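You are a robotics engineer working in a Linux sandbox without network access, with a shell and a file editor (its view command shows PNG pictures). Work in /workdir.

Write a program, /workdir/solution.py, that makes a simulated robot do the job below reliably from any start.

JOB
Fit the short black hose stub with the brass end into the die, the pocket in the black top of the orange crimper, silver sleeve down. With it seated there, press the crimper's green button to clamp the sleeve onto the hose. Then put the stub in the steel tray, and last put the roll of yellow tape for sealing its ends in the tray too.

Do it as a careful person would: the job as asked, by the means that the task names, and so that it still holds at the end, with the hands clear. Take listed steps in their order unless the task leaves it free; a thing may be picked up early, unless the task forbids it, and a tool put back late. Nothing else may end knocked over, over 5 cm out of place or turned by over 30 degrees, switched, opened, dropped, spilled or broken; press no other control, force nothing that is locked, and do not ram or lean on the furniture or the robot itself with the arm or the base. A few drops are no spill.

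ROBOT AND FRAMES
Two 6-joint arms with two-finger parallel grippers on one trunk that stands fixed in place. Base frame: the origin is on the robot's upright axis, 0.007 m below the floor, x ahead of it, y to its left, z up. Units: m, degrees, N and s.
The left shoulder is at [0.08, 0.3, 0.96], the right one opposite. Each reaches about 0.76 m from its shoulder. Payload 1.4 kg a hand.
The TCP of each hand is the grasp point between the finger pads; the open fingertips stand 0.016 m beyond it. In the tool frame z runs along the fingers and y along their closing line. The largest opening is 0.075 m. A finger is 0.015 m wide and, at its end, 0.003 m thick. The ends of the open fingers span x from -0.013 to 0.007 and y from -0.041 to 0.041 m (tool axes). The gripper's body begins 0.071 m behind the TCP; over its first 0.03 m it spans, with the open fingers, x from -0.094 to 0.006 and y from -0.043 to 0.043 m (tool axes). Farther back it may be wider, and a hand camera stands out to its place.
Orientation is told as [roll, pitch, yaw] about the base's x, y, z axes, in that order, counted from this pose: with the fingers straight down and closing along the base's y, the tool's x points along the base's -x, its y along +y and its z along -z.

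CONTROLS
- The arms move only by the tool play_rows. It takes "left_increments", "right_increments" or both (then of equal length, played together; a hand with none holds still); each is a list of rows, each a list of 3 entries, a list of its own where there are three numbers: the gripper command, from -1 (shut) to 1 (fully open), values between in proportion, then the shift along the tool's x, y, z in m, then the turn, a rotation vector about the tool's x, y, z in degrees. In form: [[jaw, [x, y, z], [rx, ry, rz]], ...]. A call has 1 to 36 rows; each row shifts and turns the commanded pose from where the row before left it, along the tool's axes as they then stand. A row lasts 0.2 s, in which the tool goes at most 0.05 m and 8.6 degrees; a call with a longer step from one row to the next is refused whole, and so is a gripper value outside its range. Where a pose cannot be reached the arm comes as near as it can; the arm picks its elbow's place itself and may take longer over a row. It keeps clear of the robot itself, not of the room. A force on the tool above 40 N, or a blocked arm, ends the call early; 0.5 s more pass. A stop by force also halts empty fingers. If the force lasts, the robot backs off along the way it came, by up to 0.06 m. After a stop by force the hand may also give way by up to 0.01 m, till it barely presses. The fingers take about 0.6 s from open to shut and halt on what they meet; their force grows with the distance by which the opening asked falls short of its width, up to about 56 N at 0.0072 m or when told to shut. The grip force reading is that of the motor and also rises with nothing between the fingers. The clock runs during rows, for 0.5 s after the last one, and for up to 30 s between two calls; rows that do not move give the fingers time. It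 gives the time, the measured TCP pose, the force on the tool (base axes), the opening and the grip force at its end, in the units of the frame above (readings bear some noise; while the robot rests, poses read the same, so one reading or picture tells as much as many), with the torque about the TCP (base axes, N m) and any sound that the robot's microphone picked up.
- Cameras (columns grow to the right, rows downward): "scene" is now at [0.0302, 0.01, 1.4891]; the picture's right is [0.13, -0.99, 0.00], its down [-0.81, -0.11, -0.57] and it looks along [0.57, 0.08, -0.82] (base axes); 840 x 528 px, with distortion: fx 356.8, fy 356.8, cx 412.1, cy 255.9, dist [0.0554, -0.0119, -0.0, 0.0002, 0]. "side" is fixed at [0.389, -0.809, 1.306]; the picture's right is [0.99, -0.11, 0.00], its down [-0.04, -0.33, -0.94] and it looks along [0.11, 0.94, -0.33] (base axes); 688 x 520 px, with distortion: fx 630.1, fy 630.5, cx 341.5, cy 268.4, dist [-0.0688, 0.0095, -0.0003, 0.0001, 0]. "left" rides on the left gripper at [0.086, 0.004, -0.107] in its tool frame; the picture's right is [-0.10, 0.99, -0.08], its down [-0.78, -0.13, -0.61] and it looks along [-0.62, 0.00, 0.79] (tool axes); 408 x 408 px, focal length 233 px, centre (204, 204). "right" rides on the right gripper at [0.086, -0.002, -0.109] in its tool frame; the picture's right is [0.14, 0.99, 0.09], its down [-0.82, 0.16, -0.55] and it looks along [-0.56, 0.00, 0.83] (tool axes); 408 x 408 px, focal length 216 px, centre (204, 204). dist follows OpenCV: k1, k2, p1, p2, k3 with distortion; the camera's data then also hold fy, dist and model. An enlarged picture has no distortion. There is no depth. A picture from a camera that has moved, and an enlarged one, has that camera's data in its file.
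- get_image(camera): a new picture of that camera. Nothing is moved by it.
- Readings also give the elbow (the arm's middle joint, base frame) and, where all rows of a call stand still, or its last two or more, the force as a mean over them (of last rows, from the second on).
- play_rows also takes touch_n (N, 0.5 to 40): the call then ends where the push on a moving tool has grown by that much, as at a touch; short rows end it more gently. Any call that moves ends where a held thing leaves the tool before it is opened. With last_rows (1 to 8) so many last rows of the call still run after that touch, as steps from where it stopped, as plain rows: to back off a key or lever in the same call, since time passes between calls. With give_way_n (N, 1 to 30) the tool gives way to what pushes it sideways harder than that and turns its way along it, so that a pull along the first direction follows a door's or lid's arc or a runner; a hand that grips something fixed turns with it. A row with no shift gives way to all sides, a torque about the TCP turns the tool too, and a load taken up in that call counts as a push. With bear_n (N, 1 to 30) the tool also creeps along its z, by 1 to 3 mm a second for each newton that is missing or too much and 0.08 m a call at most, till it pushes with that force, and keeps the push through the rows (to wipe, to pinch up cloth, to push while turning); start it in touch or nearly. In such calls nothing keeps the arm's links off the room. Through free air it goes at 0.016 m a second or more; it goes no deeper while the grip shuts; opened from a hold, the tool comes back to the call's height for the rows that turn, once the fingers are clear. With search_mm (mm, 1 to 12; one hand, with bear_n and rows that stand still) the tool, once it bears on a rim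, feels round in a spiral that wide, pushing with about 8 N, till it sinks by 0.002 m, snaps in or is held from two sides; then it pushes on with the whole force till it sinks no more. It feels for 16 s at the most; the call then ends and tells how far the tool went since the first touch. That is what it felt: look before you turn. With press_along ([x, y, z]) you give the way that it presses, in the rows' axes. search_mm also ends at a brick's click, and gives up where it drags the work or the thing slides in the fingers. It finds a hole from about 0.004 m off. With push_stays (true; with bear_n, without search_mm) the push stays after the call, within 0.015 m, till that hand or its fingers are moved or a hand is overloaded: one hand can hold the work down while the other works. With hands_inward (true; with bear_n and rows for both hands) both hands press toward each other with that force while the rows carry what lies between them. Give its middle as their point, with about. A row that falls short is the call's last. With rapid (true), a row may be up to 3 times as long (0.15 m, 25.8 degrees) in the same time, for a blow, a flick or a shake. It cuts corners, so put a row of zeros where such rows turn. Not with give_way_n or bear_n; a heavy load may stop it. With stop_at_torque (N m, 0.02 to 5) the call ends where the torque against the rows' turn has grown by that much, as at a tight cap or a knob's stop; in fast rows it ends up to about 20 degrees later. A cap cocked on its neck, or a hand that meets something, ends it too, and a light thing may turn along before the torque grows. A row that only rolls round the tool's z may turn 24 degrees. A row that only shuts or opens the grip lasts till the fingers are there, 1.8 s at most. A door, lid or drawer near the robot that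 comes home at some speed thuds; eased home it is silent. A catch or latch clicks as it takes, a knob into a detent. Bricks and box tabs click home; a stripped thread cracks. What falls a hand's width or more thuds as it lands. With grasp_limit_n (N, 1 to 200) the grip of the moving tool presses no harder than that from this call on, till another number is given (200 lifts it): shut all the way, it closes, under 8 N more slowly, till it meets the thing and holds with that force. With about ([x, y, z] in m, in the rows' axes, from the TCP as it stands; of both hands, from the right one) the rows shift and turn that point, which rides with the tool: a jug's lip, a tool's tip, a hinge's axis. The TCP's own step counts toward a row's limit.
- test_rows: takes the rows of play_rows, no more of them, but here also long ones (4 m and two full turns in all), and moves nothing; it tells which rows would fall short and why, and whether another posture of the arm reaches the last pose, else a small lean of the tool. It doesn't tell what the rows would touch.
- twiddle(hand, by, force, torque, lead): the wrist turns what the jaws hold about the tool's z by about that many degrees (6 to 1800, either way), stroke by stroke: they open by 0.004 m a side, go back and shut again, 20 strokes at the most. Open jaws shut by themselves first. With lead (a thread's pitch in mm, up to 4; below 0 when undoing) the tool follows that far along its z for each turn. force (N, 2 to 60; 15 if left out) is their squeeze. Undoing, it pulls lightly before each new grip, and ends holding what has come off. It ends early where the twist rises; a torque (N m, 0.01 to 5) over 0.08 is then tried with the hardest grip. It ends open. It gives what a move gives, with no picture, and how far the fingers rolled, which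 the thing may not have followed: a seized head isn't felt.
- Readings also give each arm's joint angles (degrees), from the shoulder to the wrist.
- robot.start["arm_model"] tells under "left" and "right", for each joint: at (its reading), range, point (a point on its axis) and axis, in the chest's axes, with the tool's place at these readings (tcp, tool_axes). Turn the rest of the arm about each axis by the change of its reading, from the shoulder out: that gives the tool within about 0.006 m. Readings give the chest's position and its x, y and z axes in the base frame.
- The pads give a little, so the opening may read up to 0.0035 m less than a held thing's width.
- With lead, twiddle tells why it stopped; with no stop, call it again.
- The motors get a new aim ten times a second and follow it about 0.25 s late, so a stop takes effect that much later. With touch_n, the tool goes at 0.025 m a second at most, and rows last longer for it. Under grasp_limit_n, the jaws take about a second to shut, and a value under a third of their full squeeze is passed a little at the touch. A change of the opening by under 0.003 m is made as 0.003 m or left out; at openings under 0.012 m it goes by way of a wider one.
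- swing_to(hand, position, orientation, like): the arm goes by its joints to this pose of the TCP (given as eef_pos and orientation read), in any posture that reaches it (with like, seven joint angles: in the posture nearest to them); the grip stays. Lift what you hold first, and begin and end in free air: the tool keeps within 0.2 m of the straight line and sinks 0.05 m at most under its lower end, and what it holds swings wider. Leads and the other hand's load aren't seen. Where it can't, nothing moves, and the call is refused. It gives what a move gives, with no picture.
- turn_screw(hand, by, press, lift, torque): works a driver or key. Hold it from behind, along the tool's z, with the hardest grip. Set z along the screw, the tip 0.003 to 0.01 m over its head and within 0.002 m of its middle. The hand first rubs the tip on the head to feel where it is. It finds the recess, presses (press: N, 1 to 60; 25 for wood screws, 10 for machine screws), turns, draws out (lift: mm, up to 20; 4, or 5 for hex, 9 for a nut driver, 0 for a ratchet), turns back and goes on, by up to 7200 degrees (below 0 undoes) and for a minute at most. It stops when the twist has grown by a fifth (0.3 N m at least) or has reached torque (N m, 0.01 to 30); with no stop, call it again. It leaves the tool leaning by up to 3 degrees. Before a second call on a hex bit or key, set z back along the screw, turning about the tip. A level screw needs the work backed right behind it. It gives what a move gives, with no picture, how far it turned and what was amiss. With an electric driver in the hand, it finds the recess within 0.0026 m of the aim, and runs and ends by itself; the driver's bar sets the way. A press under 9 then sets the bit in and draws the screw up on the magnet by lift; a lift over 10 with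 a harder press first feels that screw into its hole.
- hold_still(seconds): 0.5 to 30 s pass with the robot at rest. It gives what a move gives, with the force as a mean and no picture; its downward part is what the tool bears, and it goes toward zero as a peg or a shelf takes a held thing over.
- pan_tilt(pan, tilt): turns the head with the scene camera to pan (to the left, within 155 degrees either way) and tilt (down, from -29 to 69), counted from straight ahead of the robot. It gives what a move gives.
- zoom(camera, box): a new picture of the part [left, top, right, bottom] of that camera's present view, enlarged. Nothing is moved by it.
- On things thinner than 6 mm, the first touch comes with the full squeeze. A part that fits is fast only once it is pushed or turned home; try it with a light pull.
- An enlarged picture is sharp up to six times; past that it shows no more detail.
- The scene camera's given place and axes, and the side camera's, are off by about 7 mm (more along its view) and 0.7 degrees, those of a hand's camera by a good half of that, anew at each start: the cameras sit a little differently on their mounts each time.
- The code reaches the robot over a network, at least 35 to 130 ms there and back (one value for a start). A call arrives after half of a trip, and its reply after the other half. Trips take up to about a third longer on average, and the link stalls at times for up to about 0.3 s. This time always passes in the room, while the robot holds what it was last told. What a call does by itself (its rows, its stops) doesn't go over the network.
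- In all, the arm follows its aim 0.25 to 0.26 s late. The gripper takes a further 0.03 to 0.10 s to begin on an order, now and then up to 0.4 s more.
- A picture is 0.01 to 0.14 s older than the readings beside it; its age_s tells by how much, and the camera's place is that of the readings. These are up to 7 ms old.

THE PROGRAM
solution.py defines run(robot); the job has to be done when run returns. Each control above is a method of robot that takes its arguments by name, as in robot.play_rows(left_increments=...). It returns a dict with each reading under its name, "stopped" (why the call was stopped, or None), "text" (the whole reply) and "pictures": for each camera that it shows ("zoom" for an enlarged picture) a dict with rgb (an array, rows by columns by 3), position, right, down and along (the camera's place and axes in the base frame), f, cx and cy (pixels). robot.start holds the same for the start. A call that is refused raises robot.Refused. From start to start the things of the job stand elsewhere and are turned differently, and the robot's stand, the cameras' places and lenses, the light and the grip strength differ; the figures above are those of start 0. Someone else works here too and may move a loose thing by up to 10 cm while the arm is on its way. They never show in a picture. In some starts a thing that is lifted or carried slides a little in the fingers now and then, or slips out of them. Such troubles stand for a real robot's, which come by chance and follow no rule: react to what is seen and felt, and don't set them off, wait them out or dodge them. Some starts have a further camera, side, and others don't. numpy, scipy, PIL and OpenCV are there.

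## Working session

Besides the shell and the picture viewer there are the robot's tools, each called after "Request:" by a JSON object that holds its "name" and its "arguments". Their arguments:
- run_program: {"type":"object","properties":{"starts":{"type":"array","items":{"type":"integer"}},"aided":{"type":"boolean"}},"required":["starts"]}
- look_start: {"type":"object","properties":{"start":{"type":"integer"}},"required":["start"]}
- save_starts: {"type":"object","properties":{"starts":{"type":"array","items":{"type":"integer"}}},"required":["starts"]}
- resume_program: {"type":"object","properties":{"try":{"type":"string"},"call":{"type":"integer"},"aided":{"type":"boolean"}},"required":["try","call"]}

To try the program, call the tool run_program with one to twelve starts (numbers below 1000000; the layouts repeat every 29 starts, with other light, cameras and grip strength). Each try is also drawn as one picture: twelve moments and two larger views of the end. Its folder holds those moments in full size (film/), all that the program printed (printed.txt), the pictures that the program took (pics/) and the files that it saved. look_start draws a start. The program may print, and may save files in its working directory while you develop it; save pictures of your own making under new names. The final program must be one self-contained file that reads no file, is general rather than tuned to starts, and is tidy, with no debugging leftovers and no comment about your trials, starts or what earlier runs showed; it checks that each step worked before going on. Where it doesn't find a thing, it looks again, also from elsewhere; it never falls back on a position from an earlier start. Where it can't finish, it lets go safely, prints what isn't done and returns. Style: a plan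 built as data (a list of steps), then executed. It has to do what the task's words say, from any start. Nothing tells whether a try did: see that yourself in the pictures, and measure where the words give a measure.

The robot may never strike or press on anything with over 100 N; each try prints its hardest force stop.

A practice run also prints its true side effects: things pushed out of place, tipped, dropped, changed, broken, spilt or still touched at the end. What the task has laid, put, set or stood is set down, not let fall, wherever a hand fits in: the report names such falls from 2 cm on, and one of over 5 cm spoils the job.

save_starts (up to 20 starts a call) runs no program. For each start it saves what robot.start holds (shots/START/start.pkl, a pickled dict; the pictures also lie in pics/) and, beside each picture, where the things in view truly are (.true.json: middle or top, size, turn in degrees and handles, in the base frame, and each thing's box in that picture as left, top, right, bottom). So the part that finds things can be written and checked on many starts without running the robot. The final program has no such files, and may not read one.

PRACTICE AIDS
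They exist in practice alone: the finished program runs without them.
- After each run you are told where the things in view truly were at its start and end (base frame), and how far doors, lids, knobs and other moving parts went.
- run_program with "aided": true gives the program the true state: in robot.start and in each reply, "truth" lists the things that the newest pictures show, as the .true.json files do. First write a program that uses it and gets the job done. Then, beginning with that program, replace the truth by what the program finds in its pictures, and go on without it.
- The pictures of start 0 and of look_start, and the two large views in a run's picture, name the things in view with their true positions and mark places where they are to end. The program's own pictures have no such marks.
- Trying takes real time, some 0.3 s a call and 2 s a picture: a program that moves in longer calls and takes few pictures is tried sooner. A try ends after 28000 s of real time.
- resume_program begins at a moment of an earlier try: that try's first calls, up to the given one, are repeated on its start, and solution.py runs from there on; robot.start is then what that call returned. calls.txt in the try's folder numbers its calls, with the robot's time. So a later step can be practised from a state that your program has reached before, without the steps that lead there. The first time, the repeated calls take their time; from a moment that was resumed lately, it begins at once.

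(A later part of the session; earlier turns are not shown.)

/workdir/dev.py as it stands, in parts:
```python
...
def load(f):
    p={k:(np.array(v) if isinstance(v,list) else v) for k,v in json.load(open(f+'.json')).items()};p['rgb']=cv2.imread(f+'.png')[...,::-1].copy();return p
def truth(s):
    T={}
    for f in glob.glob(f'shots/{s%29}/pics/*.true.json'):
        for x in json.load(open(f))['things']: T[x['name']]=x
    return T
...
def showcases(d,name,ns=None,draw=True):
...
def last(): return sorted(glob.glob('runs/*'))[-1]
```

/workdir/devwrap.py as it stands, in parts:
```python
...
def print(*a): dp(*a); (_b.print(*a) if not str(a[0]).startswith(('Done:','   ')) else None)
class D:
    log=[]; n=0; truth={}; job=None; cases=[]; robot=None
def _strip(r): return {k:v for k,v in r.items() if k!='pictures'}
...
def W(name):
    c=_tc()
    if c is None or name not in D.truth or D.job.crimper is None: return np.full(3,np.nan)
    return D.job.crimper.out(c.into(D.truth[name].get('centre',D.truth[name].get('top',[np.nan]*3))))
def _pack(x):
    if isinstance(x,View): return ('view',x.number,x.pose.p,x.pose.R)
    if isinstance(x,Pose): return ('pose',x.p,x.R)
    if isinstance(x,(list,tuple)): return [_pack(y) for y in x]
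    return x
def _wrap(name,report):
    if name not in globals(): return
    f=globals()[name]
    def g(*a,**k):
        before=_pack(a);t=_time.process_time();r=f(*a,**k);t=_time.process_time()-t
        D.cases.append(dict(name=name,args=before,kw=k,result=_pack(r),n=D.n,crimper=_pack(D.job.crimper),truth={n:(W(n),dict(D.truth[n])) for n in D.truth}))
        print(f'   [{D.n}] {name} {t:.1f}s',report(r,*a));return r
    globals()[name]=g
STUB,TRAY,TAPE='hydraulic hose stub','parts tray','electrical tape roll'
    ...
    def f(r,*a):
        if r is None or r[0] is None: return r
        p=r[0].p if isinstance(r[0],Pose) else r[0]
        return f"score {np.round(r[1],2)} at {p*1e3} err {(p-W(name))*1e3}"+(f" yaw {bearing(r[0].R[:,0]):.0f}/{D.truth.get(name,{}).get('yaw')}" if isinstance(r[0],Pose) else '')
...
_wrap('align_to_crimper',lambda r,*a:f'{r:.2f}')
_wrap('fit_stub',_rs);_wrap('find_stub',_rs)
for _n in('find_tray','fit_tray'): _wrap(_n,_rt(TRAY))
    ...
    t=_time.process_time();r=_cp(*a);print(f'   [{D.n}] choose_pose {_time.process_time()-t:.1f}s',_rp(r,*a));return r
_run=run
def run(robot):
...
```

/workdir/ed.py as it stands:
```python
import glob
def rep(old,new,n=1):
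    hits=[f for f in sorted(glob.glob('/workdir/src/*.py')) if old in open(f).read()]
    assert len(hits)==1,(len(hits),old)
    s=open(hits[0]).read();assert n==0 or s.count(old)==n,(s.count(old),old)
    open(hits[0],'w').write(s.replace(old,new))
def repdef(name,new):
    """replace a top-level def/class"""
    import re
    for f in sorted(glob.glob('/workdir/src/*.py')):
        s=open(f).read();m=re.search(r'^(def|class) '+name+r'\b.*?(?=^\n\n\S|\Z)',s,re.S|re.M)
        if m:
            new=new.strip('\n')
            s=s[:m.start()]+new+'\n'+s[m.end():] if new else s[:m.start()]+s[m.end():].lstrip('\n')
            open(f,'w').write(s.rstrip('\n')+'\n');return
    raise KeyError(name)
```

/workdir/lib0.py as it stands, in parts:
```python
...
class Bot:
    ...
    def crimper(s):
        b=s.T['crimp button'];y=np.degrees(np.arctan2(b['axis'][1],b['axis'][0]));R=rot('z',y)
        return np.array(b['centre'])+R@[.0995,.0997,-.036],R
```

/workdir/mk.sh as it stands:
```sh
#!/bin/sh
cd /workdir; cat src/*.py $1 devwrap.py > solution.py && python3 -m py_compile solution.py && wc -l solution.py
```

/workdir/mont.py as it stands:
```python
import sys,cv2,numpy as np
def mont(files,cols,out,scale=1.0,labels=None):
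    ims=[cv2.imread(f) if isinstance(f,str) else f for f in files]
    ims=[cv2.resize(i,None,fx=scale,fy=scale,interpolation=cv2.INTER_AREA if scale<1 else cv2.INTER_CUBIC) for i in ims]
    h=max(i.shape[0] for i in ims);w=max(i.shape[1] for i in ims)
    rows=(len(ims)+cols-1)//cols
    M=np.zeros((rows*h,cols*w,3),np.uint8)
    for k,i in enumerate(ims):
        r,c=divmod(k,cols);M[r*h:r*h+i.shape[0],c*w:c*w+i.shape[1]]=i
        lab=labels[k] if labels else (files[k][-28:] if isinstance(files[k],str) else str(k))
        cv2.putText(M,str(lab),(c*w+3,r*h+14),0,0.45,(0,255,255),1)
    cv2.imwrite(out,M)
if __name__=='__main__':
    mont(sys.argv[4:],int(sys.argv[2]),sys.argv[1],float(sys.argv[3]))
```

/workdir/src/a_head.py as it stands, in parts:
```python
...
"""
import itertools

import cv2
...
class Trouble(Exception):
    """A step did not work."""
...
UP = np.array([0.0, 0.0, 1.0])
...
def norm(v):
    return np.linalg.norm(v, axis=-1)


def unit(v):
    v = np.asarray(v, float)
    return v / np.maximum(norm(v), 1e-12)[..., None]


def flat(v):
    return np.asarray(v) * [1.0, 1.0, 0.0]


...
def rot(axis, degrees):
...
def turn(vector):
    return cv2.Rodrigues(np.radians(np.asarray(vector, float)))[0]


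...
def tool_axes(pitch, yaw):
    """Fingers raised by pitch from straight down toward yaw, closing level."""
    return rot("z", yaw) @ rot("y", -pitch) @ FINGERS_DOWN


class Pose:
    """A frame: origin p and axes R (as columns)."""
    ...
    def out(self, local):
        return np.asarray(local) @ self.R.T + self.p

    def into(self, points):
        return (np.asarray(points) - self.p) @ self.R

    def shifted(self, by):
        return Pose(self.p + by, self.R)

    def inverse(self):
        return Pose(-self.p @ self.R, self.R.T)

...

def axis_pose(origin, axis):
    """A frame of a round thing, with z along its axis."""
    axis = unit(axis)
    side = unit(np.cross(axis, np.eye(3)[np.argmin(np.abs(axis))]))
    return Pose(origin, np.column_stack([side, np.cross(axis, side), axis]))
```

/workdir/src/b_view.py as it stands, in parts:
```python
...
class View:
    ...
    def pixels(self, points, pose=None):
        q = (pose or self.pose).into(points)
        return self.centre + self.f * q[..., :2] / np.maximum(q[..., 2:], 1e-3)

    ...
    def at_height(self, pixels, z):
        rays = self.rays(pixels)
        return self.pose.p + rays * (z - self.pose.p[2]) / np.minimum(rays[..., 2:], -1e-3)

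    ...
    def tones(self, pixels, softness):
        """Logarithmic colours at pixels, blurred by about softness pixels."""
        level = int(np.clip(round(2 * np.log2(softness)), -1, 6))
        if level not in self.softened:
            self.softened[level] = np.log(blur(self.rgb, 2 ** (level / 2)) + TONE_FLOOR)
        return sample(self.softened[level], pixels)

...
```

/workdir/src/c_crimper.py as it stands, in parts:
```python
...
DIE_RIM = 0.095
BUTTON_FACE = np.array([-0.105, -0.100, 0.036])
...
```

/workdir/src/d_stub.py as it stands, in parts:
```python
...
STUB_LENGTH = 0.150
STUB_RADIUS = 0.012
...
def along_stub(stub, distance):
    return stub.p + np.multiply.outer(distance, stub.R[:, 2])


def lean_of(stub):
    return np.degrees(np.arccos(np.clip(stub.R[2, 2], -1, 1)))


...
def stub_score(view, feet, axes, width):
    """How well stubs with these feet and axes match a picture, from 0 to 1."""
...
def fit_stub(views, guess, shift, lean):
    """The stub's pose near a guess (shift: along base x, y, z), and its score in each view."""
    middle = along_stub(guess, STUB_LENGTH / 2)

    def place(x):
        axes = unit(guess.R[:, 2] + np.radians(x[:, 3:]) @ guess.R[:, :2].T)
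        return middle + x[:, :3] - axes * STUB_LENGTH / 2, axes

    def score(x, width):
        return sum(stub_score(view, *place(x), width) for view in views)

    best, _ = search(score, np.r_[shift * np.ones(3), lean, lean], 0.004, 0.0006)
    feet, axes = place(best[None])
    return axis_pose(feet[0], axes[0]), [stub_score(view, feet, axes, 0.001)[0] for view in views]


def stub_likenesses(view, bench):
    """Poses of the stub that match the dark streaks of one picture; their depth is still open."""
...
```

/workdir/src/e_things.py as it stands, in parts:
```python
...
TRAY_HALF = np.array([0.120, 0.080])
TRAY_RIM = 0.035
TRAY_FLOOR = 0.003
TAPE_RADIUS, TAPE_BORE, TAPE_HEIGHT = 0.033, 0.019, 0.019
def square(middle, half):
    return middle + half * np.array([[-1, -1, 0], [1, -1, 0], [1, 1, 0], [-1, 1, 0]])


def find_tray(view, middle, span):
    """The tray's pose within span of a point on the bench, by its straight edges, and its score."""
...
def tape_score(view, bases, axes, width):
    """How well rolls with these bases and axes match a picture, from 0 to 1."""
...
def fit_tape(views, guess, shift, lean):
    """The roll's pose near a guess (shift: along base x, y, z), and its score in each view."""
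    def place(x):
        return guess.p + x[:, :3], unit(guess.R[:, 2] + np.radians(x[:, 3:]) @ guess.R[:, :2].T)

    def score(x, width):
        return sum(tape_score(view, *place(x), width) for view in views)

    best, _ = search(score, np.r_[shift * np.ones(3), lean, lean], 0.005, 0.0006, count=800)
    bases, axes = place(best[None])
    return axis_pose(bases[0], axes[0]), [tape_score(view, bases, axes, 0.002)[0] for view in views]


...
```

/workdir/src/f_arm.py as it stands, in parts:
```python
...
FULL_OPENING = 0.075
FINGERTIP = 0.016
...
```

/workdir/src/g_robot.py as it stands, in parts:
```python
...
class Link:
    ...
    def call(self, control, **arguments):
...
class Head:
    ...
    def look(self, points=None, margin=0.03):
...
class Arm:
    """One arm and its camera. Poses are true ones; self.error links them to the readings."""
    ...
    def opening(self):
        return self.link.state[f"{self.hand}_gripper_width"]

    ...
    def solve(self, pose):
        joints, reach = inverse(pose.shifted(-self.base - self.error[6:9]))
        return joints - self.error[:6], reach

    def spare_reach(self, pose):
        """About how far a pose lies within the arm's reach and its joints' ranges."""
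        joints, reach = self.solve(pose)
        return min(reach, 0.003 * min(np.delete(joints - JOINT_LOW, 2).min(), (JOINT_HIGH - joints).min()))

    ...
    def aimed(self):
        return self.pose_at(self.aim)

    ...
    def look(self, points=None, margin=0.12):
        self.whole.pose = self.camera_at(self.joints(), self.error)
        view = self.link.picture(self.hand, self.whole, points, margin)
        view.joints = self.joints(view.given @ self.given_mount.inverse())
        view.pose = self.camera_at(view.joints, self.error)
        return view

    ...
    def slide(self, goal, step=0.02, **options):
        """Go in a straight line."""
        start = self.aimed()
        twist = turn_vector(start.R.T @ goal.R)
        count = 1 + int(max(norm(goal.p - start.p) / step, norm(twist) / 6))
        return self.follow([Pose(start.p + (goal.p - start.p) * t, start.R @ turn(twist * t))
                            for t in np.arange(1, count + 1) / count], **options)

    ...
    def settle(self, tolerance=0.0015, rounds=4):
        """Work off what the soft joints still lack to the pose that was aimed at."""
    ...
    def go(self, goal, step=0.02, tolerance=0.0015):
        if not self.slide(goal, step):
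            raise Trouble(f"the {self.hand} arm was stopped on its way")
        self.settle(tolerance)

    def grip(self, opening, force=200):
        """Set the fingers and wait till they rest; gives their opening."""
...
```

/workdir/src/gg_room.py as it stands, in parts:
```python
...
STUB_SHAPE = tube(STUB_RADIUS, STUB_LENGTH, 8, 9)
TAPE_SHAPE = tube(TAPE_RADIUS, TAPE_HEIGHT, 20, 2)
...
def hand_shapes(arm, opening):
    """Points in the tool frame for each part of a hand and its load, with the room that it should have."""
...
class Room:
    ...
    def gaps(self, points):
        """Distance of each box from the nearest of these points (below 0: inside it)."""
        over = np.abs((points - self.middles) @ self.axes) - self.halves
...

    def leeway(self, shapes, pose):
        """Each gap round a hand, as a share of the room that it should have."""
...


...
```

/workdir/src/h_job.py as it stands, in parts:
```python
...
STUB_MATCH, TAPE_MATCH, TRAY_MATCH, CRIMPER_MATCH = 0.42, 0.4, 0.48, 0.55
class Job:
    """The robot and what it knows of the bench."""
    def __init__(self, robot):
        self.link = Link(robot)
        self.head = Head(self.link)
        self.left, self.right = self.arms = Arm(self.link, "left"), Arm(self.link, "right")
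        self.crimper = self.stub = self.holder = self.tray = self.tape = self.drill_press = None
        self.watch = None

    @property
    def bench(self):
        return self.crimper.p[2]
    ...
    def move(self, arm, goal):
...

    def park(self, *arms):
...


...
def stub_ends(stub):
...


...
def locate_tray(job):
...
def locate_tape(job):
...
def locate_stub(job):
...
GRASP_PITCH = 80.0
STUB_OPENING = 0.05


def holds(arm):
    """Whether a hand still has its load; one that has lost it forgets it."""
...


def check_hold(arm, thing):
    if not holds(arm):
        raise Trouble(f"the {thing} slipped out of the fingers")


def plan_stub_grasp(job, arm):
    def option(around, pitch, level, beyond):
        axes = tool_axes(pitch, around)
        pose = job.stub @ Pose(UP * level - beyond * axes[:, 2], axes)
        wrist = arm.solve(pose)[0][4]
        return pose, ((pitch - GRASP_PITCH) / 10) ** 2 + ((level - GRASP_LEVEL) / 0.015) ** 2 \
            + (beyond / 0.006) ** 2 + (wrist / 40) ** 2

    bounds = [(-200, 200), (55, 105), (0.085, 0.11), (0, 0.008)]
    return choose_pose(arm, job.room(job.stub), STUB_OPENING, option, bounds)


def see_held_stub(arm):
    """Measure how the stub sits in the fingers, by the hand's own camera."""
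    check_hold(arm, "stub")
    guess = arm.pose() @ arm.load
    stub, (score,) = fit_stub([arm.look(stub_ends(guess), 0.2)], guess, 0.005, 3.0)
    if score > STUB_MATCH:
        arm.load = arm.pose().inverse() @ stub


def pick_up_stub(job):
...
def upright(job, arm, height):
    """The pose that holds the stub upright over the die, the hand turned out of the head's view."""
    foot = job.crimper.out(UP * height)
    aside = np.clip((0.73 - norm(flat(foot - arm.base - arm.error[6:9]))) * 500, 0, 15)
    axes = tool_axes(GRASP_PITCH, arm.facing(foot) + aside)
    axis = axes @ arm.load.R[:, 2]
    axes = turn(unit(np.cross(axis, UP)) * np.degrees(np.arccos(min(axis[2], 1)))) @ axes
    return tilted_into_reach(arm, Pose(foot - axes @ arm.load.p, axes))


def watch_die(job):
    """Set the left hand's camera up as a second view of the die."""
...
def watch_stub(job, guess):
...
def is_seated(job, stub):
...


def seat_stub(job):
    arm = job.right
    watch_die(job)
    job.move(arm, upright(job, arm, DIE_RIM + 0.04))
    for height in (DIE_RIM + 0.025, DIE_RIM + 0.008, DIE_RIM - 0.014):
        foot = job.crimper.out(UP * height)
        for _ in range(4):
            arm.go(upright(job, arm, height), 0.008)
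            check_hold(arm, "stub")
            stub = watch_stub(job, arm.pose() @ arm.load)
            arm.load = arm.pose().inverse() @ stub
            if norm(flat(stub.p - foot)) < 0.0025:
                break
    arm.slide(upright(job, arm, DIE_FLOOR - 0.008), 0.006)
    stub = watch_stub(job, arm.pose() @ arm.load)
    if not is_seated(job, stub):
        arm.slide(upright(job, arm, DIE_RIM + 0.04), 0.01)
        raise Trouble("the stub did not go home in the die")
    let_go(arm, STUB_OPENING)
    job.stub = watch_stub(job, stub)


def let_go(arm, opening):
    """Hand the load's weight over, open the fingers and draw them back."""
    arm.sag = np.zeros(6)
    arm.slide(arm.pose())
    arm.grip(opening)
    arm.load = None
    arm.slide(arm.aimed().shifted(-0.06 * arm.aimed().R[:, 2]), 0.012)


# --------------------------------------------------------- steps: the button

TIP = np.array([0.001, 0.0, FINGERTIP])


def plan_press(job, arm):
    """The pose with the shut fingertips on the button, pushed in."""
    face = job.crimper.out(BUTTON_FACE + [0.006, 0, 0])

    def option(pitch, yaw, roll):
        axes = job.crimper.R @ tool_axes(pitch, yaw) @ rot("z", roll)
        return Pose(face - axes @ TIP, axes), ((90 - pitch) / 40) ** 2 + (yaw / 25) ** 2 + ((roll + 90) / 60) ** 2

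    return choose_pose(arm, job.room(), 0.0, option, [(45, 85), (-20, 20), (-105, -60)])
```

View /workdir/v/a.png

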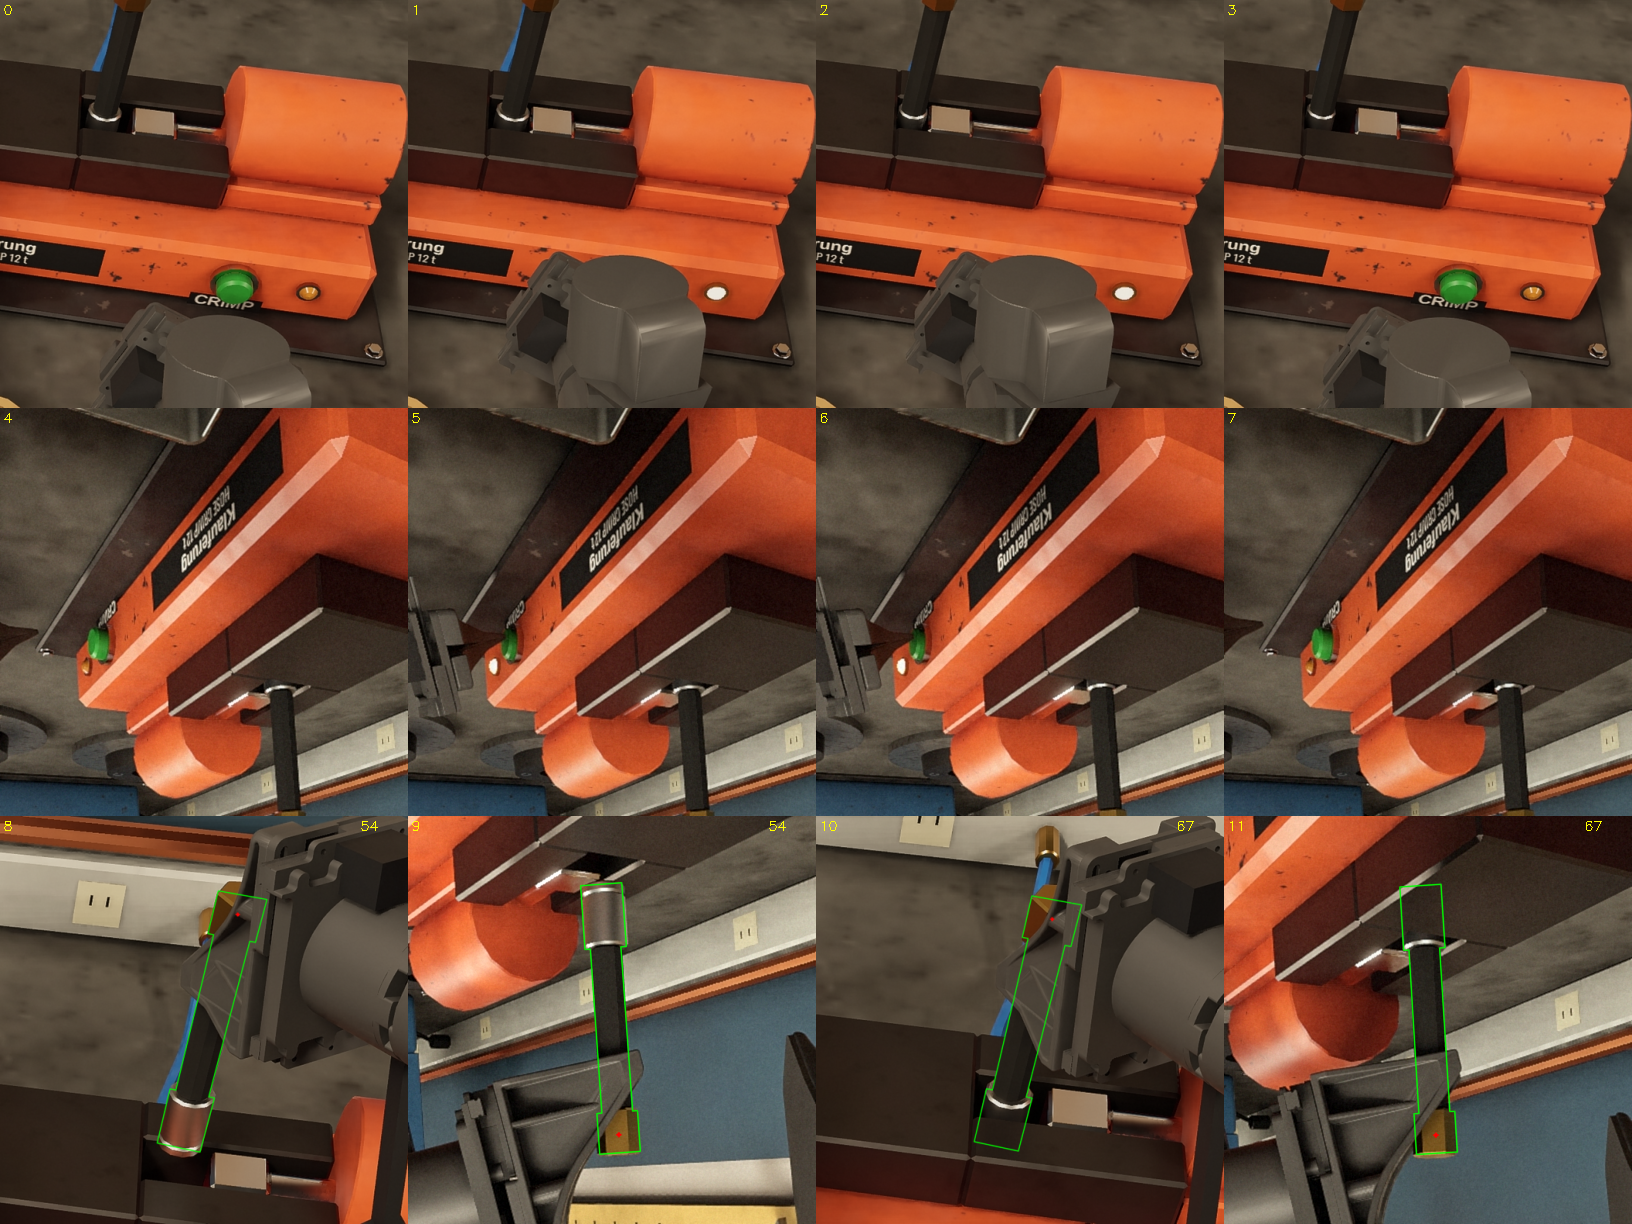

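```bash
cd /workdir && python3 - <<'EOF'
import sys;sys.path.insert(0,'/workdir')
from ed import *
open('src/c_crimper.py','a').write('''

def jaw_travel(before, after, crimper):
    """How far the jaw has gone toward the die between two pictures."""
    cell, span = 0.0005, 70
    track = crimper.out([[[x, y, DIE_RIM - 0.002] for x in (-0.008, -0.006, 0.006, 0.008)]
                         for y in np.arange(-0.064, -0.01, cell)])
    old, new = (view.tones(view.pixels(track), 1.5).mean((1, 2)) for view in (before, after))
    return cell * np.argmin([np.abs(new[k:k + span] - old[:span]).sum() for k in range(len(new) - span)])
''')
repdef('choose_pose','''
def choose_pose(arm, room, opening, option, bounds, least_leeway=0.0):
    """The best pose from option(*values), or None if none will do.

    An option gives the pose, any poses that have to follow from it, and its drawback.
    """
    shapes = hand_shapes(arm, opening)

    def cost(values):
        *poses, drawback = option(*values)
        reaches = np.array([arm.spare_reach(pose) for pose in poses])
        if reaches.min() < -0.02:
            return 500 - 100 * reaches.min()
        shares = np.concatenate([reaches / 0.012, *(room.leeway(shapes, pose) for pose in poses)])
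        return drawback + (np.maximum(1 - shares, 0) ** 2).sum() + 20 * np.maximum(0.1 - shares, 0).sum()

    for seed in range(3):
        found = differential_evolution(cost, bounds, seed=seed, popsize=25, maxiter=30 + 20 * seed,
                                       tol=0, atol=0.01, polish=False)
        pose = option(*found.x)[0]
        if arm.spare_reach(pose) > -0.001 and room.leeway(shapes, pose).min() > least_leeway:
            return pose
    return None
''')
s=open('src/h_job.py').read()
s=s[:s.index('# --------------------------------------------------------- steps: the button')]
s+='''# --------------------------------------------------------- steps: the button

SHUT_TIP = np.array([0.001, 0.0, FINGERTIP])
CLAMPING_TRAVEL = 0.009


def plan_press(job, arm):
    """The pose in which the shut fingertips hold the button in."""
    face = job.crimper.out(BUTTON_FACE + [0.006, 0, 0.002])

    def option(pitch, yaw, roll):
        axes = job.crimper.R @ tool_axes(pitch, yaw) @ rot("z", roll)
        return Pose(face - axes @ SHUT_TIP, axes), ((90 - pitch) / 50) ** 2 + (yaw / 25) ** 2

    return choose_pose(arm, job.room(), 0.0, option, [(45, 80), (-20, 20), (-100, -50)])


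def press_button(job):
    arm, inward = job.right, job.crimper.R[:, 0]
    press = plan_press(job, arm)
    if press is None:
        raise Trouble("the button is out of reach")
    arm.grip(0)
    job.move(arm, press.shifted(-0.05 * inward))
    arm.go(press.shifted(-0.02 * inward))
    check_seat(job)
    die = square(job.crimper.out([0, -0.04, DIE_RIM]), 0.05)
    at_rest = job.head.look(die)

    def clamps(seconds):
        job.link.call("hold_still", seconds=seconds)
        return jaw_travel(at_rest, job.head.look(die), job.crimper) > CLAMPING_TRAVEL

    for depth in (0.002, 0.007, 0.013, 0.02):
        free = arm.slide(press.shifted(depth * inward), 0.004)
        job.crimped = clamps(1.0) and clamps(3.0)
        if job.crimped or not free:
            break
    arm.slide(press.shifted(-0.05 * inward), 0.012)
    if not job.crimped:
        raise Trouble("the jaw did not close on the sleeve")
    job.stub = watch_stub(job, job.stub)


# ----------------------------------------------------------- steps: the tray

TAPE_SPOTS = np.array([[x, y, 0] for x in (-0.068, 0.068) for y in (-0.028, 0.028)])
TAPE_GRIP_FORCE = 25


def gap_to_stub(stub, points):
    """Distance of points from the axis of a lying stub, seen from above."""
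    levels = np.clip(stub.into(points)[..., 2], 0, STUB_LENGTH)
    return norm(flat(points - along_stub(stub, levels)))


def shortfall(value, wanted, scale):
    return (max(wanted - value, 0) / scale) ** 2


def awkwardness(arm, pose):
    """A small drawback for a wrist that is bent aside or rolled far."""
    joints = arm.solve(pose)[0]
    return (joints[4] / 60) ** 2 + (joints[5] / 300) ** 2


def resting(pose, points, height):
    """The pose, raised or lowered till the lowest of its points is at that height."""
    return pose.shifted(UP * (height - pose.out(points)[:, 2].min()))


def in_tray(job, points):
    places = job.tray.into(points)
    return np.all(np.abs(places[:, :2]) < TRAY_HALF + 0.004) and places[:, 2].mean() < TRAY_RIM


def plan_stub_place(job, arm):
    axis = arm.load.R[:, 2]
    across = unit(np.cross(axis, UP))
    hand = Pose(arm.load.p, np.column_stack([np.cross(across, axis), across, axis])).inverse()
    lowest = np.vstack([hand_shapes(arm, arm.opening())[0][0], arm.load.out(STUB_SHAPE)])

    def option(x, y, heading, tilt):
        axes = rot("z", heading) @ rot("y", 90) @ rot("z", tilt)
        stub = Pose([x, y, 0] - axes[:, 2] * STUB_LENGTH / 2, axes)
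        pose = resting(job.tray @ stub @ hand, lowest, job.bench + TRAY_FLOOR)
        crowding = shortfall(gap_to_stub(stub, TAPE_SPOTS).max(), 0.08, 0.03)
        return pose, crowding + (tilt / 60) ** 2 + awkwardness(arm, pose)

    bounds = [(-0.06, 0.06), (-0.055, 0.055), (-200, 200), (-45, 45)]
    return choose_pose(arm, job.room(), STUB_RELEASE, option, bounds)


def lay_in_tray(job, arm, plan_place, see_load, opening):
    """Carry a load over the tray, check both once more and set it down; gives its pose there."""
    job.park(*(other for other in job.arms if other is not arm))
    for _ in range(4):
        planned_tray, planned_load = job.tray, arm.load
        place = plan_place(job, arm)
        if place is None:
            raise Trouble("no place in the tray is in reach")
        job.move(arm, place.shifted(UP * 0.06))
        arm.settle(0.004, 2)
        see_load(arm)
        job.tray, score = find_tray(job.head.look(square(job.tray.p, 0.22)), job.tray.p, 0.12)
        if score < TRAY_MATCH:
            job.tray = planned_tray
            locate_tray(job)
        rim = square(0, np.r_[TRAY_HALF, 0])
        tray_moved = norm(job.tray.out(rim)[:, None] - planned_tray.out(rim)).min(1).max()
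        load_moved = norm(arm.load.out(arm.load_shape) - planned_load.out(arm.load_shape)).max()
        if tray_moved < 0.008 and load_moved < 0.005:
            break
    else:
        raise Trouble("the tray or the load does not keep still")
    arm.go(place.shifted(UP * 0.014), 0.012, 0.003)
    for depth in (0.004, 0.009, 0.014):
        if not arm.slide(place.shifted(-UP * depth), 0.005) or arm.pose().p[2] > place.p[2] - depth + 0.004:
            break
    check_hold(arm)
    laid = arm.pose() @ arm.load
    let_go(arm, opening)
    return laid


def see_stub_in_tray(job):
    view = job.head.look(square(job.tray.p, 0.16))
    fits = []
    for likeness in stub_likenesses(view, job.bench)[:3]:
        foot, top = view.at_height(view.pixels(stub_ends(likeness)), job.bench + TRAY_FLOOR + STUB_RADIUS)
        if abs(norm(top - foot) - STUB_LENGTH) < 0.012:
            fits.append(fit_stub([view], axis_pose(foot, top - foot), [0.004, 0.004, 0.001], 1.0))
    for stub, (score,) in fits:
        if score > STUB_MATCH and in_tray(job, stub_ends(stub)):
            return stub
    return None


def lay_stub_in_tray(job):
    lay_in_tray(job, job.right, plan_stub_place, see_held_stub, STUB_RELEASE)
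    job.park(job.right)


def check_stub_in_tray(job):
    locate_tray(job)
    job.stub = see_stub_in_tray(job)
    if job.stub is None:
        locate_stub(job)
        if not in_tray(job, stub_ends(job.stub)):
            raise Trouble("the stub is not in the tray")


# ----------------------------------------------------------- steps: the tape

def plan_tape_grasp(job, arm):
    """A grasp across the roll, with a tilt that will do over the tray as well."""
    room, tips = job.room(job.tape), hand_shapes(arm, FULL_OPENING)[0][0]

    def option(heading, tilt, x, y, heading_in_tray):
        axes = tool_axes(tilt, 0)
        hand = resting(Pose(axes @ [0.002, 0, -0.006], axes), tips, 0.0035)
        spot = Pose(job.tray.out([x, y, TRAY_FLOOR]), rot("z", heading_in_tray))
        grasp = job.tape @ Pose(np.zeros(3), rot("z", heading)) @ hand
        crowding = shortfall(room.gaps(spot.out(TAPE_SHAPE)).min(), 0.014, 0.007)
        return grasp, spot @ hand, crowding + (tilt / 80) ** 2 + awkwardness(arm, grasp) + awkwardness(arm, spot @ hand)

    bounds = [(-110, 110), (0, 50), (-0.07, 0.07), (-0.03, 0.03), (-130, 80)]
    return choose_pose(arm, room, FULL_OPENING, option, bounds)


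def see_held_tape(arm):
    """Measure how the roll sits in the fingers, by the hand's own camera."""
    check_hold(arm)
    guess = arm.pose() @ arm.load
    tape, (score,) = fit_tape([arm.look(guess.out(TAPE_SHAPE), 0.2)], guess, 0.005, 4.0)
    if score > 0.75 * TAPE_MATCH:
        arm.load = arm.pose().inverse() @ tape


def pick_up_tape(job):
    arm = job.left
    if holds(arm):
        return
    locate_tape(job)
    grasp = plan_tape_grasp(job, arm)
    if grasp is None:
        raise Trouble("the roll is out of reach")
    arm.grip(FULL_OPENING)
    back = unit(UP - grasp.R[:, 2])
    job.move(arm, grasp.shifted(0.06 * back))
    for distance in (0.045, 0.028):
        arm.go(grasp.shifted(distance * back), 0.01)
        tape, (score,) = fit_tape([arm.look(job.tape.out(TAPE_SHAPE), 0.2)], job.tape, 0.006, 1.5)
        shift = tape.p - job.tape.p
        if score < TAPE_MATCH or norm(shift) > 0.02:
            raise Trouble("the roll is no longer where it was")
        grasp, job.tape = grasp.shifted(shift), job.tape.shifted(shift)
    arm.go(grasp, 0.006, 0.002)
    if not abs(arm.grip(0, TAPE_GRIP_FORCE) - 2 * TAPE_RADIUS) < 0.007:
        let_go(arm, FULL_OPENING)
        raise Trouble("the fingers missed the roll")
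    arm.load, arm.load_shape, job.tape = arm.pose().inverse() @ job.tape, TAPE_SHAPE, None
    arm.slide(grasp.shifted(0.06 * back), 0.012)
    see_held_tape(arm)


def plan_tape_place(job, arm):
    hand = arm.load.inverse()
    lowest = np.vstack([hand_shapes(arm, arm.opening())[0][0], arm.load.out(TAPE_SHAPE)])

    def option(x, y, heading, *tilt):
        tape = Pose(job.tray.out([x, y, 0]), turn([*tilt, 0]) @ rot("z", heading))
        pose = resting(tape @ hand, lowest, job.bench + TRAY_FLOOR)
        return pose, (norm(tilt) / 8) ** 2 + awkwardness(arm, pose)

    bounds = [(-0.08, 0.08), (-0.04, 0.04), (-180, 180), (-12, 12), (-12, 12)]
    return choose_pose(arm, job.room(), FULL_OPENING, option, bounds, -0.3)


def lay_tape_in_tray(job):
    job.tape = lay_in_tray(job, job.left, plan_tape_place, see_held_tape, FULL_OPENING)
    job.park(job.left)


def check_tape_in_tray(job):
    locate_tray(job)
    locate_tape(job)
    if not in_tray(job, job.tape.out(TAPE_SHAPE)):
        raise Trouble("the roll is not in the tray")


# ---------------------------------------------------------------------- plan

Step = collections.namedtuple("Step", "name action tries resume")

PLAN = [
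    Step("check the hands' cameras", check_hand_cameras, 2, check_hand_cameras),
    Step("find the crimper", find_crimper, 2, find_crimper),
    Step("calibrate the arms", calibrate_arms, 2, calibrate_arms),
    Step("find the tray, the tape and the stub", survey_bench, 2, survey_bench),
    Step("pick up the stub", pick_up_stub, 5, pick_up_stub),
    Step("seat the stub in the die", seat_stub, 5, pick_up_stub),
    Step("press the green button", press_button, 3, press_button),
    Step("take the stub from the die", take_stub, 5, take_stub),
    Step("lay the stub in the tray", lay_stub_in_tray, 4, take_stub),
    Step("see that the stub is in the tray", check_stub_in_tray, 3, take_stub),
    Step("pick up the tape", pick_up_tape, 6, pick_up_tape),
    Step("lay the tape in the tray", lay_tape_in_tray, 4, pick_up_tape),
    Step("see that the tape is in the tray", check_tape_in_tray, 3, pick_up_tape),
]


def run(robot):
    job = Job(robot)
    actions = [step.action for step in PLAN]
    failures = collections.Counter()
    index = 0
    while index < len(PLAN):
        step = PLAN[index]
        try:
            step.action(job)
        except Trouble as trouble:
            print(f"Could not {step.name}: {trouble}.")
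            failures[step] += 1
            if failures[step] >= step.tries:
                print("Not done: " + "; ".join(rest.name for rest in PLAN[index:]) + ".")
                return
            index = actions.index(step.resume)
        else:
            print(f"Done: {step.name}.")
            index += 1
'''
open('src/h_job.py','w').write(s)
rep('import itertools\n','import collections\nimport itertools\n')
rep('STUB_OPENING = 0.05\n','STUB_OPENING, STUB_RELEASE = 0.05, 0.034\n')
rep('        self.watch = None\n\n    @property','        self.watch = None\n        self.crimped = False\n\n    @property')
repdef('check_hold','''
def check_hold(arm):
    if not holds(arm):
        raise Trouble("it slipped out of the fingers")
''')
rep('check_hold(arm, "stub")','check_hold(arm)',2)
rep('''    let_go(arm, STUB_OPENING)
    job.stub = watch_stub(job, stub)
''','''    let_go(arm, STUB_OPENING)
    job.stub = stub
    check_seat(job)


def check_seat(job):
    watch_die(job)
    expected, job.stub = job.stub, None
    job.stub = watch_stub(job, expected)
    if not is_seated(job, job.stub) or lean_of(job.stub) > 5:
        raise Trouble("the stub does not stand straight in the die")


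def take_stub(job):
    pick_up_stub(job)
''')
# fits keep the guess's own twist
rep('''def axis_pose(origin, axis):''','''def turn_between(a, b):
    """The least turn that takes one direction to another."""
    return turn(unit(np.cross(a, b)) * np.degrees(np.arccos(np.clip(a @ b, -1, 1))))


def axis_pose(origin, axis):''')
rep('''    return axis_pose(feet[0], axes[0]), [stub_score(view, feet, axes, 0.001)[0] for view in views]''','''    stub = Pose(feet[0], turn_between(guess.R[:, 2], axes[0]) @ guess.R)
    return stub, [stub_score(view, feet, axes, 0.001)[0] for view in views]''')
rep('''    return axis_pose(bases[0], axes[0]), [tape_score(view, bases, axes, 0.002)[0] for view in views]''','''    tape = Pose(bases[0], turn_between(guess.R[:, 2], axes[0]) @ guess.R)
    return tape, [tape_score(view, bases, axes, 0.002)[0] for view in views]''')
rep('''    axis = axes @ arm.load.R[:, 2]
    axes = turn(unit(np.cross(axis, UP)) * np.degrees(np.arccos(min(axis[2], 1)))) @ axes
''','''    axes = turn_between(axes @ arm.load.R[:, 2], UP) @ axes
''')
s=open('devwrap.py').read()
s=s.replace("_wrap('fit_stub',_rs);_wrap('find_stub',_rs)","_wrap('fit_stub',_rs);_wrap('find_stub',_rs);_wrap('stub_likenesses',lambda r,*a:len(r));_wrap('jaw_travel',lambda r,*a:f\"{r*1e3:.1f} true {D.truth.get('crimper jaw',{}).get('now')} tip {(D.job.crimper.into(D.job.right.pose().out(SHUT_TIP))-BUTTON_FACE)*1e3} F {D.job.link.state['right_force']}\");_wrap('find_drill_press',lambda r,*a:r and (r[0]*1e3,r[1]*1e3))")
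s=s.replace("""        before=_pack(a);t=_time.process_time();r=f(*a,**k);t=_time.process_time()-t
""","""        if D.depth: return f(*a,**k)
        before=_pack(a);t=_time.process_time();D.depth=1
        try: r=f(*a,**k)
        finally: D.depth=0
        t=_time.process_time()-t
""").replace("log=[]; n=0;","log=[]; n=0; depth=0;")
s=s.replace("_run=run","""_lg=let_go
def let_go(arm,*a):
    n=TAPE if arm.load_shape is TAPE_SHAPE else STUB
    print(f'   [{D.n}] let_go lag',(arm.pose().p-arm.aimed().p)*1e3,'F',D.job.link.state[arm.hand+'_force'],'true height',(W(n)[2]-D.job.bench)*1e3,'tilt',D.truth.get(n,{}).get('tilt'));p=W(n);_lg(arm,*a);print('     moved',(W(n)-p)*1e3)
_gr=Arm.grip
def _grip(self,o,*a):
    lag=(self.pose().p-self.aimed().p)*1e3;r=_gr(self,o,*a)
    if o==0: print(f'   [{D.n}] grip {r} lag',lag)
    return r
Arm.grip=_grip
_run=run""")
open('devwrap.py','w').write(s)
EOF
./mk.sh
```

```text
1761 solution.py
```

Request:
{"name": "run_program", "arguments": {"starts": [2], "aided": true}}

```text
start 2: the program ran to its end; ended at 306 s after 208 calls; force stops 0; side effects: none; picture: runs/013_start2/film.png
truly, at the start (base frame, m): hydraulic hose stub middle [0.58, -0.174, 0.959], turned -86.0 degrees; crimp button middle [0.736, -0.315, 0.914], slid to -0.0 (shut 0.0, open 0.004); parts tray middle [0.579, 0.058, 0.895], turned -151.0 degrees; electrical tape roll middle [0.54, 0.239, 0.887], turned 54.0 degrees; wheel spacer middle [0.751, 0.287, 0.886], turned 134.0 degrees; crimper jaw middle [0.828, -0.239, 0.957], slid to 0.0 (shut 0.0, open 0.018); drill chuck middle [0.686, 0.485, 1.169], turned to 0.0 degrees (shut 0.0, open 360.0)
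truly, at the end (base frame, m): hydraulic hose stub middle [0.495, 0.052, 0.912], turned -148.0 degrees; crimp button middle [0.736, -0.315, 0.914], slid to -0.0 (shut 0.0, open 0.004); parts tray middle [0.58, 0.062, 0.895], turned -152.0 degrees; electrical tape roll middle [0.54, 0.239, 0.887], turned 54.0 degrees; drill press switch middle [0.624, 0.478, 1.348], turned to -0.0 degrees (shut 0.0, open 90.0); drill chuck middle [0.686, 0.485, 1.169], turned to 0.0 degrees (shut 0.0, open 360.0)
truly, parts that move: crimp button slides from 0 (shut) to 4 (open) mm: -0 at the start, -0 to 4 on the way, -0 at the end; crimper jaw slides from 0 (shut) to 18 (open) mm: 0 at the start, 0 to 14.2 on the way, 0.7 at the end; drill chuck turns from 0 (shut) to 360 (open) degrees: 0 at the start, 0 to 0 on the way, 0 at the end; drill press switch turns from 0 (shut) to 90 (open) degrees: -0 at the start, -0 to -0 on the way, -0 at the end; drill quill slides from 0 (shut) to 85 (open) mm: -0 at the start, -0 to -0 on the way, -0 at the end; drill feed lever turns from 0 (shut) to 85 (open) degrees: -0 at the start, -0 to -0 on the way, -0 at the end
Could not see that the stub is in the tray: the stub is not in the tray.
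Could not take the stub from the die: the stub is no longer where it was.
Could not take the stub from the die: the hose stub is not to be seen.
Could not take the stub from the die: the stub is out of reach.
Could not take the stub from the die: the stub is out of reach.
Could not take the stub from the die: the stub is out of reach.
Not done: take the stub from the die; lay the stub in the tray; see that the stub is in the tray; pick up the tape; lay the tape in the tray; see that the tape is in the tray.
calls 208 time 305.7
```

```bash
cd /workdir && cut -c1-250 $(ls -d runs/* | tail -1)/dev.txt | tail -n +11
```

```text
Done: calibrate the arms.
   [25] find_drill_press 0.1s (array([-195.8,  590.8,    0. ]), array([198.6, 823.3, 150. ]))
   [25] find_tray 0.8s score 0.6399999856948853 at [570.7  59.  868.6] err [ -4.  -0. -17.] yaw 30/-151.0
   [26] find_tape 0.0s score 0.6000000238418579 at [535.  242.2 868.6] err [ 0.1  2.3 -9. ] yaw -0/54.0
   [27] fit_tape 0.1s score [0.8] at [534.  241.1 868.6] err [-0.9  1.2 -9. ] yaw -0/54.0
   [28] stub_likenesses 1.0s 5
   [30] find_stub 0.8s score [0.63, 0.63] foot [-241.7   57.4    5.9] lean 0.9 (true 0) err [-1.4  0.2 -0.1]
Done: find the tray, the tape and the stub.
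   [30] choose_pose 0.7s right pitch 79 q [ 13.6  13.4 124.1 -41.2   0.1   4.3] reach 126 leeway [1.  4.6 4.9]
   [33] fit_stub 0.1s score [0.68] foot [-245.8   57.7    5.3] lean 1.7 (true 0) err [-4.6 -0.3 -0.7]
   [36] grip 0.017 lag [-0.2 -0.5 -0.1]
   [39] fit_stub 0.1s score [0.7] foot [-241.6   56.6   74.8] lean 0.8 (true 1) err [-0.6 -0.6  3.8]
Done: pick up the stub.
   [41] align_to_crimper 0.0s 0.95
   [49] fit_stub 0.2s score [0.41, 0.57] foot [-10.9   1.5 106.3] lean 9.4 (true 7) err [-0.1  0.9 -2.7]
   [53] fit_stub 0.2s score [0.44, 0.56] foot [ -1.   -1.1 120. ] lean 13.2 (true 11) err [-2.   2.4 -1. ]
   [59] fit_stub 0.2s score [0.43, 0.57] foot [ -0.4  -0.4 102.1] lean 10.5 (true 11) err [-1.7  1.3 -0.2]
   [66] fit_stub 0.2s score [0.42, 0.53] foot [-2.6 -1.4 66.9] lean 7.6 (true 7) err [-2.3  2.5  0.3]
   [73] fit_stub 0.2s score [0.45, 0.54] foot [ 1.6  0.1 81.2] lean 10.1 (true 9) err [-2.5  2.9 -1. ]
   [76] fit_stub 0.2s score [0.42, 0.51] foot [-0.2 -0.1 62.8] lean 8.3 (true 8) err [-3.1  2.  -0. ]
   [76] let_go lag [-1.6 -0.3  9.8] F [2.8, 0.4, -0.1] true height 137.0 tilt 8
     moved [ 8.  5. -2.]
   [81] fit_stub 0.2s score [0.47, 0.73] foot [ 0.8  0.5 60.1] lean 4.8 (true 7) err [-13.6   1.8  -1.1]
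Done: seat the stub in the die.
   [81] choose_pose 0.5s right pitch 73 q [ -0.8  45.   91.8 -34.   10.4 -67.3] reach 116 leeway [0.9 0.9 1. ]
   [82] grip 0.0 lag [ -0.5   0.1 -10.3]
   [87] fit_stub 0.2s score [0.64, 0.7] foot [-0.1  1.1 58.9] lean 0.2 (true 0) err [ 0.1 -0.  -1.1]
   ~~ call 89 heard: click
   [91] jaw_travel 0.0s 14.0 true 0.014 tip [2.8 0.  2.2] F [-18.3, 0.1, 4.6]
   [93] jaw_travel 0.0s 14.0 true 0.0142 tip [ 2.8 -0.1  2.2] F [-17.7, 0.0, 4.4]
   [96] fit_stub 0.2s score [0.63, 0.7] foot [ 0.7  5.9 58.7] lean 0.1 (true 0) err [-0.1 -0.2 -1.3]
Done: press the green button.
   [96] choose_pose 0.6s right pitch 87 q [ 7.  67.3 29.5 -8.9  1.6  3.5] reach 5 leeway [0.9 3.  3.1]
   [99] fit_stub 0.1s score [0.63] foot [-1.9  8.6 59.3] lean 1.1 (true 0) err [-2.8  1.  -0.7]
   [103] grip 0.0166 lag [-0.2  0.2 -0.3]
   [109] fit_stub 0.1s score [0.65] foot [  9.1   5.8 133.9] lean 5.6 (true 5) err [ 9.  -1.8 12.5]
Done: take the stub from the die.
   [110] choose_pose 1.1s right pitch 13 q [31.2 57.8 37.7 67.   6.3 97. ] reach 12 leeway [0.5 1.4 2.2]
   [114] fit_stub 0.1s score [0.67] foot [-323.2  356.7   68.1] lean 89.1 (true 90) err [14.7  6.4 14.4]
   [115] find_tray 0.1s score 0.550000011920929 at [572.4  60.  868.6] err [ -2.3   0.9 -17. ] yaw 28/-151.0
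   [121] let_go lag [-3.2  3.  26.1] F [-8.1, -5.3, 11.2] true height 34.00000000000003 tilt 106
     moved [-2. -2.  0.]
Done: lay the stub in the tray.
   [126] find_tray 0.7s score 0.6200000047683716 at [570.8  63.3 868.6] err [ -4.9   0.2 -17. ] yaw 28/-152.0
   [127] stub_likenesses 1.2s 1
   [127] fit_stub 0.1s score [0.55] foot [-302.   367.1   15.3] lean 90.3 (true 106) err [ 14.1   5.3 -19.1]
   [128] stub_likenesses 1.0s 4
   [130] find_stub 0.6s score [0.57, 0.58] foot [-333.7  358.3   62.8] lean 105.4 (true 106) err [-4.8  1.4  8.9]
Could not see that the stub is in the tray: the stub is not in the tray.
   [130] choose_pose 0.7s right pitch 25 q [25.1 59.9 37.3 70.2 26.6 90.3] reach 11 leeway [0.4 1.  1.4]
   [137] fit_stub 0.1s score [0.73] foot [-311.9  357.2   62.3] lean 103.6 (true 106) err [17.4  2.4 10.6]
Could not take the stub from the die: the stub is no longer where it was.
   [139] stub_likenesses 1.0s 5
   [141] find_stub 0.8s score [0.56, 0.41] foot [239.8 647.6  62.6] lean 106.1 (true 106) err [562.7 439.    7.8]
   [144] find_stub 0.8s score [0.56, 0.36] foot [260.9 655.4  52.3] lean 106.5 (true 106) err [582.8 449.   -3. ]
   [151] stub_likenesses 1.0s 5
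   [153] find_stub 0.8s score [0.57, 0.4] foot [240.6 646.   63.3] lean 107.1 (true 106) err [562.8 438.9   7.2]
   [156] find_stub 0.8s score [0.56, 0.35] foot [254.4 653.2  59.2] lean 108.7 (true 106) err [575.9 445.2   1.2]
   [163] stub_likenesses 0.9s 5
   [165] find_stub 0.7s score [0.49, 0.03] foot [  805.6 -1577.6   149.3] lean 100.5 (true 106) err [ 1363.6 -1781.    101.6]
   [168] find_stub 0.8s score [0.35, 0.14] foot [-294.7   95.2  190.5] lean 115.6 (true 106) err [  76.3 -147.9  124.2]
   [175] stub_likenesses 1.1s 5
   [177] find_stub 0.9s score [0.64, 0.37] foot [ 379.8 1784.3   39.3] lean 104.0 (true 106) err [ 545.9 1620.8  -12.8]
   [180] find_stub 0.8s score [0.66, 0.28] foot [ 278.9 1653.9   93. ] lean 105.2 (true 106) err [ 459.4 1480.1   39.4]
   [187] stub_likenesses 1.1s 4
   [189] find_stub 0.7s score [0.41, 0.14] foot [318.7 636.4 -16.2] lean 18.1 (true 106) err [557.1 429.8  21. ]
   [192] find_stub 0.7s score [0.4, 0.05] foot [220.7 608.7  29.3] lean 65.2 (true 106) err [534.3 416.2  26.8]
Could not take the stub from the die: the hose stub is not to be seen.
   [194] stub_likenesses 1.1s 5
   [196] find_stub 0.9s score [0.56, 0.41] foot [239.4 644.2  64.6] lean 107.7 (true 106) err [561.1 438.6   7.8]
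   [199] find_stub 0.9s score [0.51, 0.42] foot [240.8 650.7  62.9] lean 108.0 (true 106) err [563.8 438.6   5.6]
   [206] stub_likenesses 1.0s 6
   [208] find_stub 0.9s score [0.52, 0.43] foot [236.3 633.6  63.1] lean 105.7 (true 106) err [559.  430.3   8.9]
   [208] choose_pose 1.6s None
Could not take the stub from the die: the stub is out of reach.
   [208] choose_pose 1.6s None
Could not take the stub from the die: the stub is out of reach.
   [208] choose_pose 1.7s None
Could not take the stub from the die: the stub is out of reach.
Not done: take the stub from the die; lay the stub in the tray; see that the stub is in the tray; pick up the tape; lay the tape in the tray; see that the tape is in the tray.
calls 208 time 305.7
```

```bash
cd /workdir && python3 - <<'EOF'
exec(open('/workdir/dev.py').read())
d=last()
mont(showcases(d,'fit_stub',[59,76,114])+showcases(d,'find_tray',[115])+showcases(d,'find_stub',[141]),4,'v/a.png')
EOF
```

```text
(no output)
```

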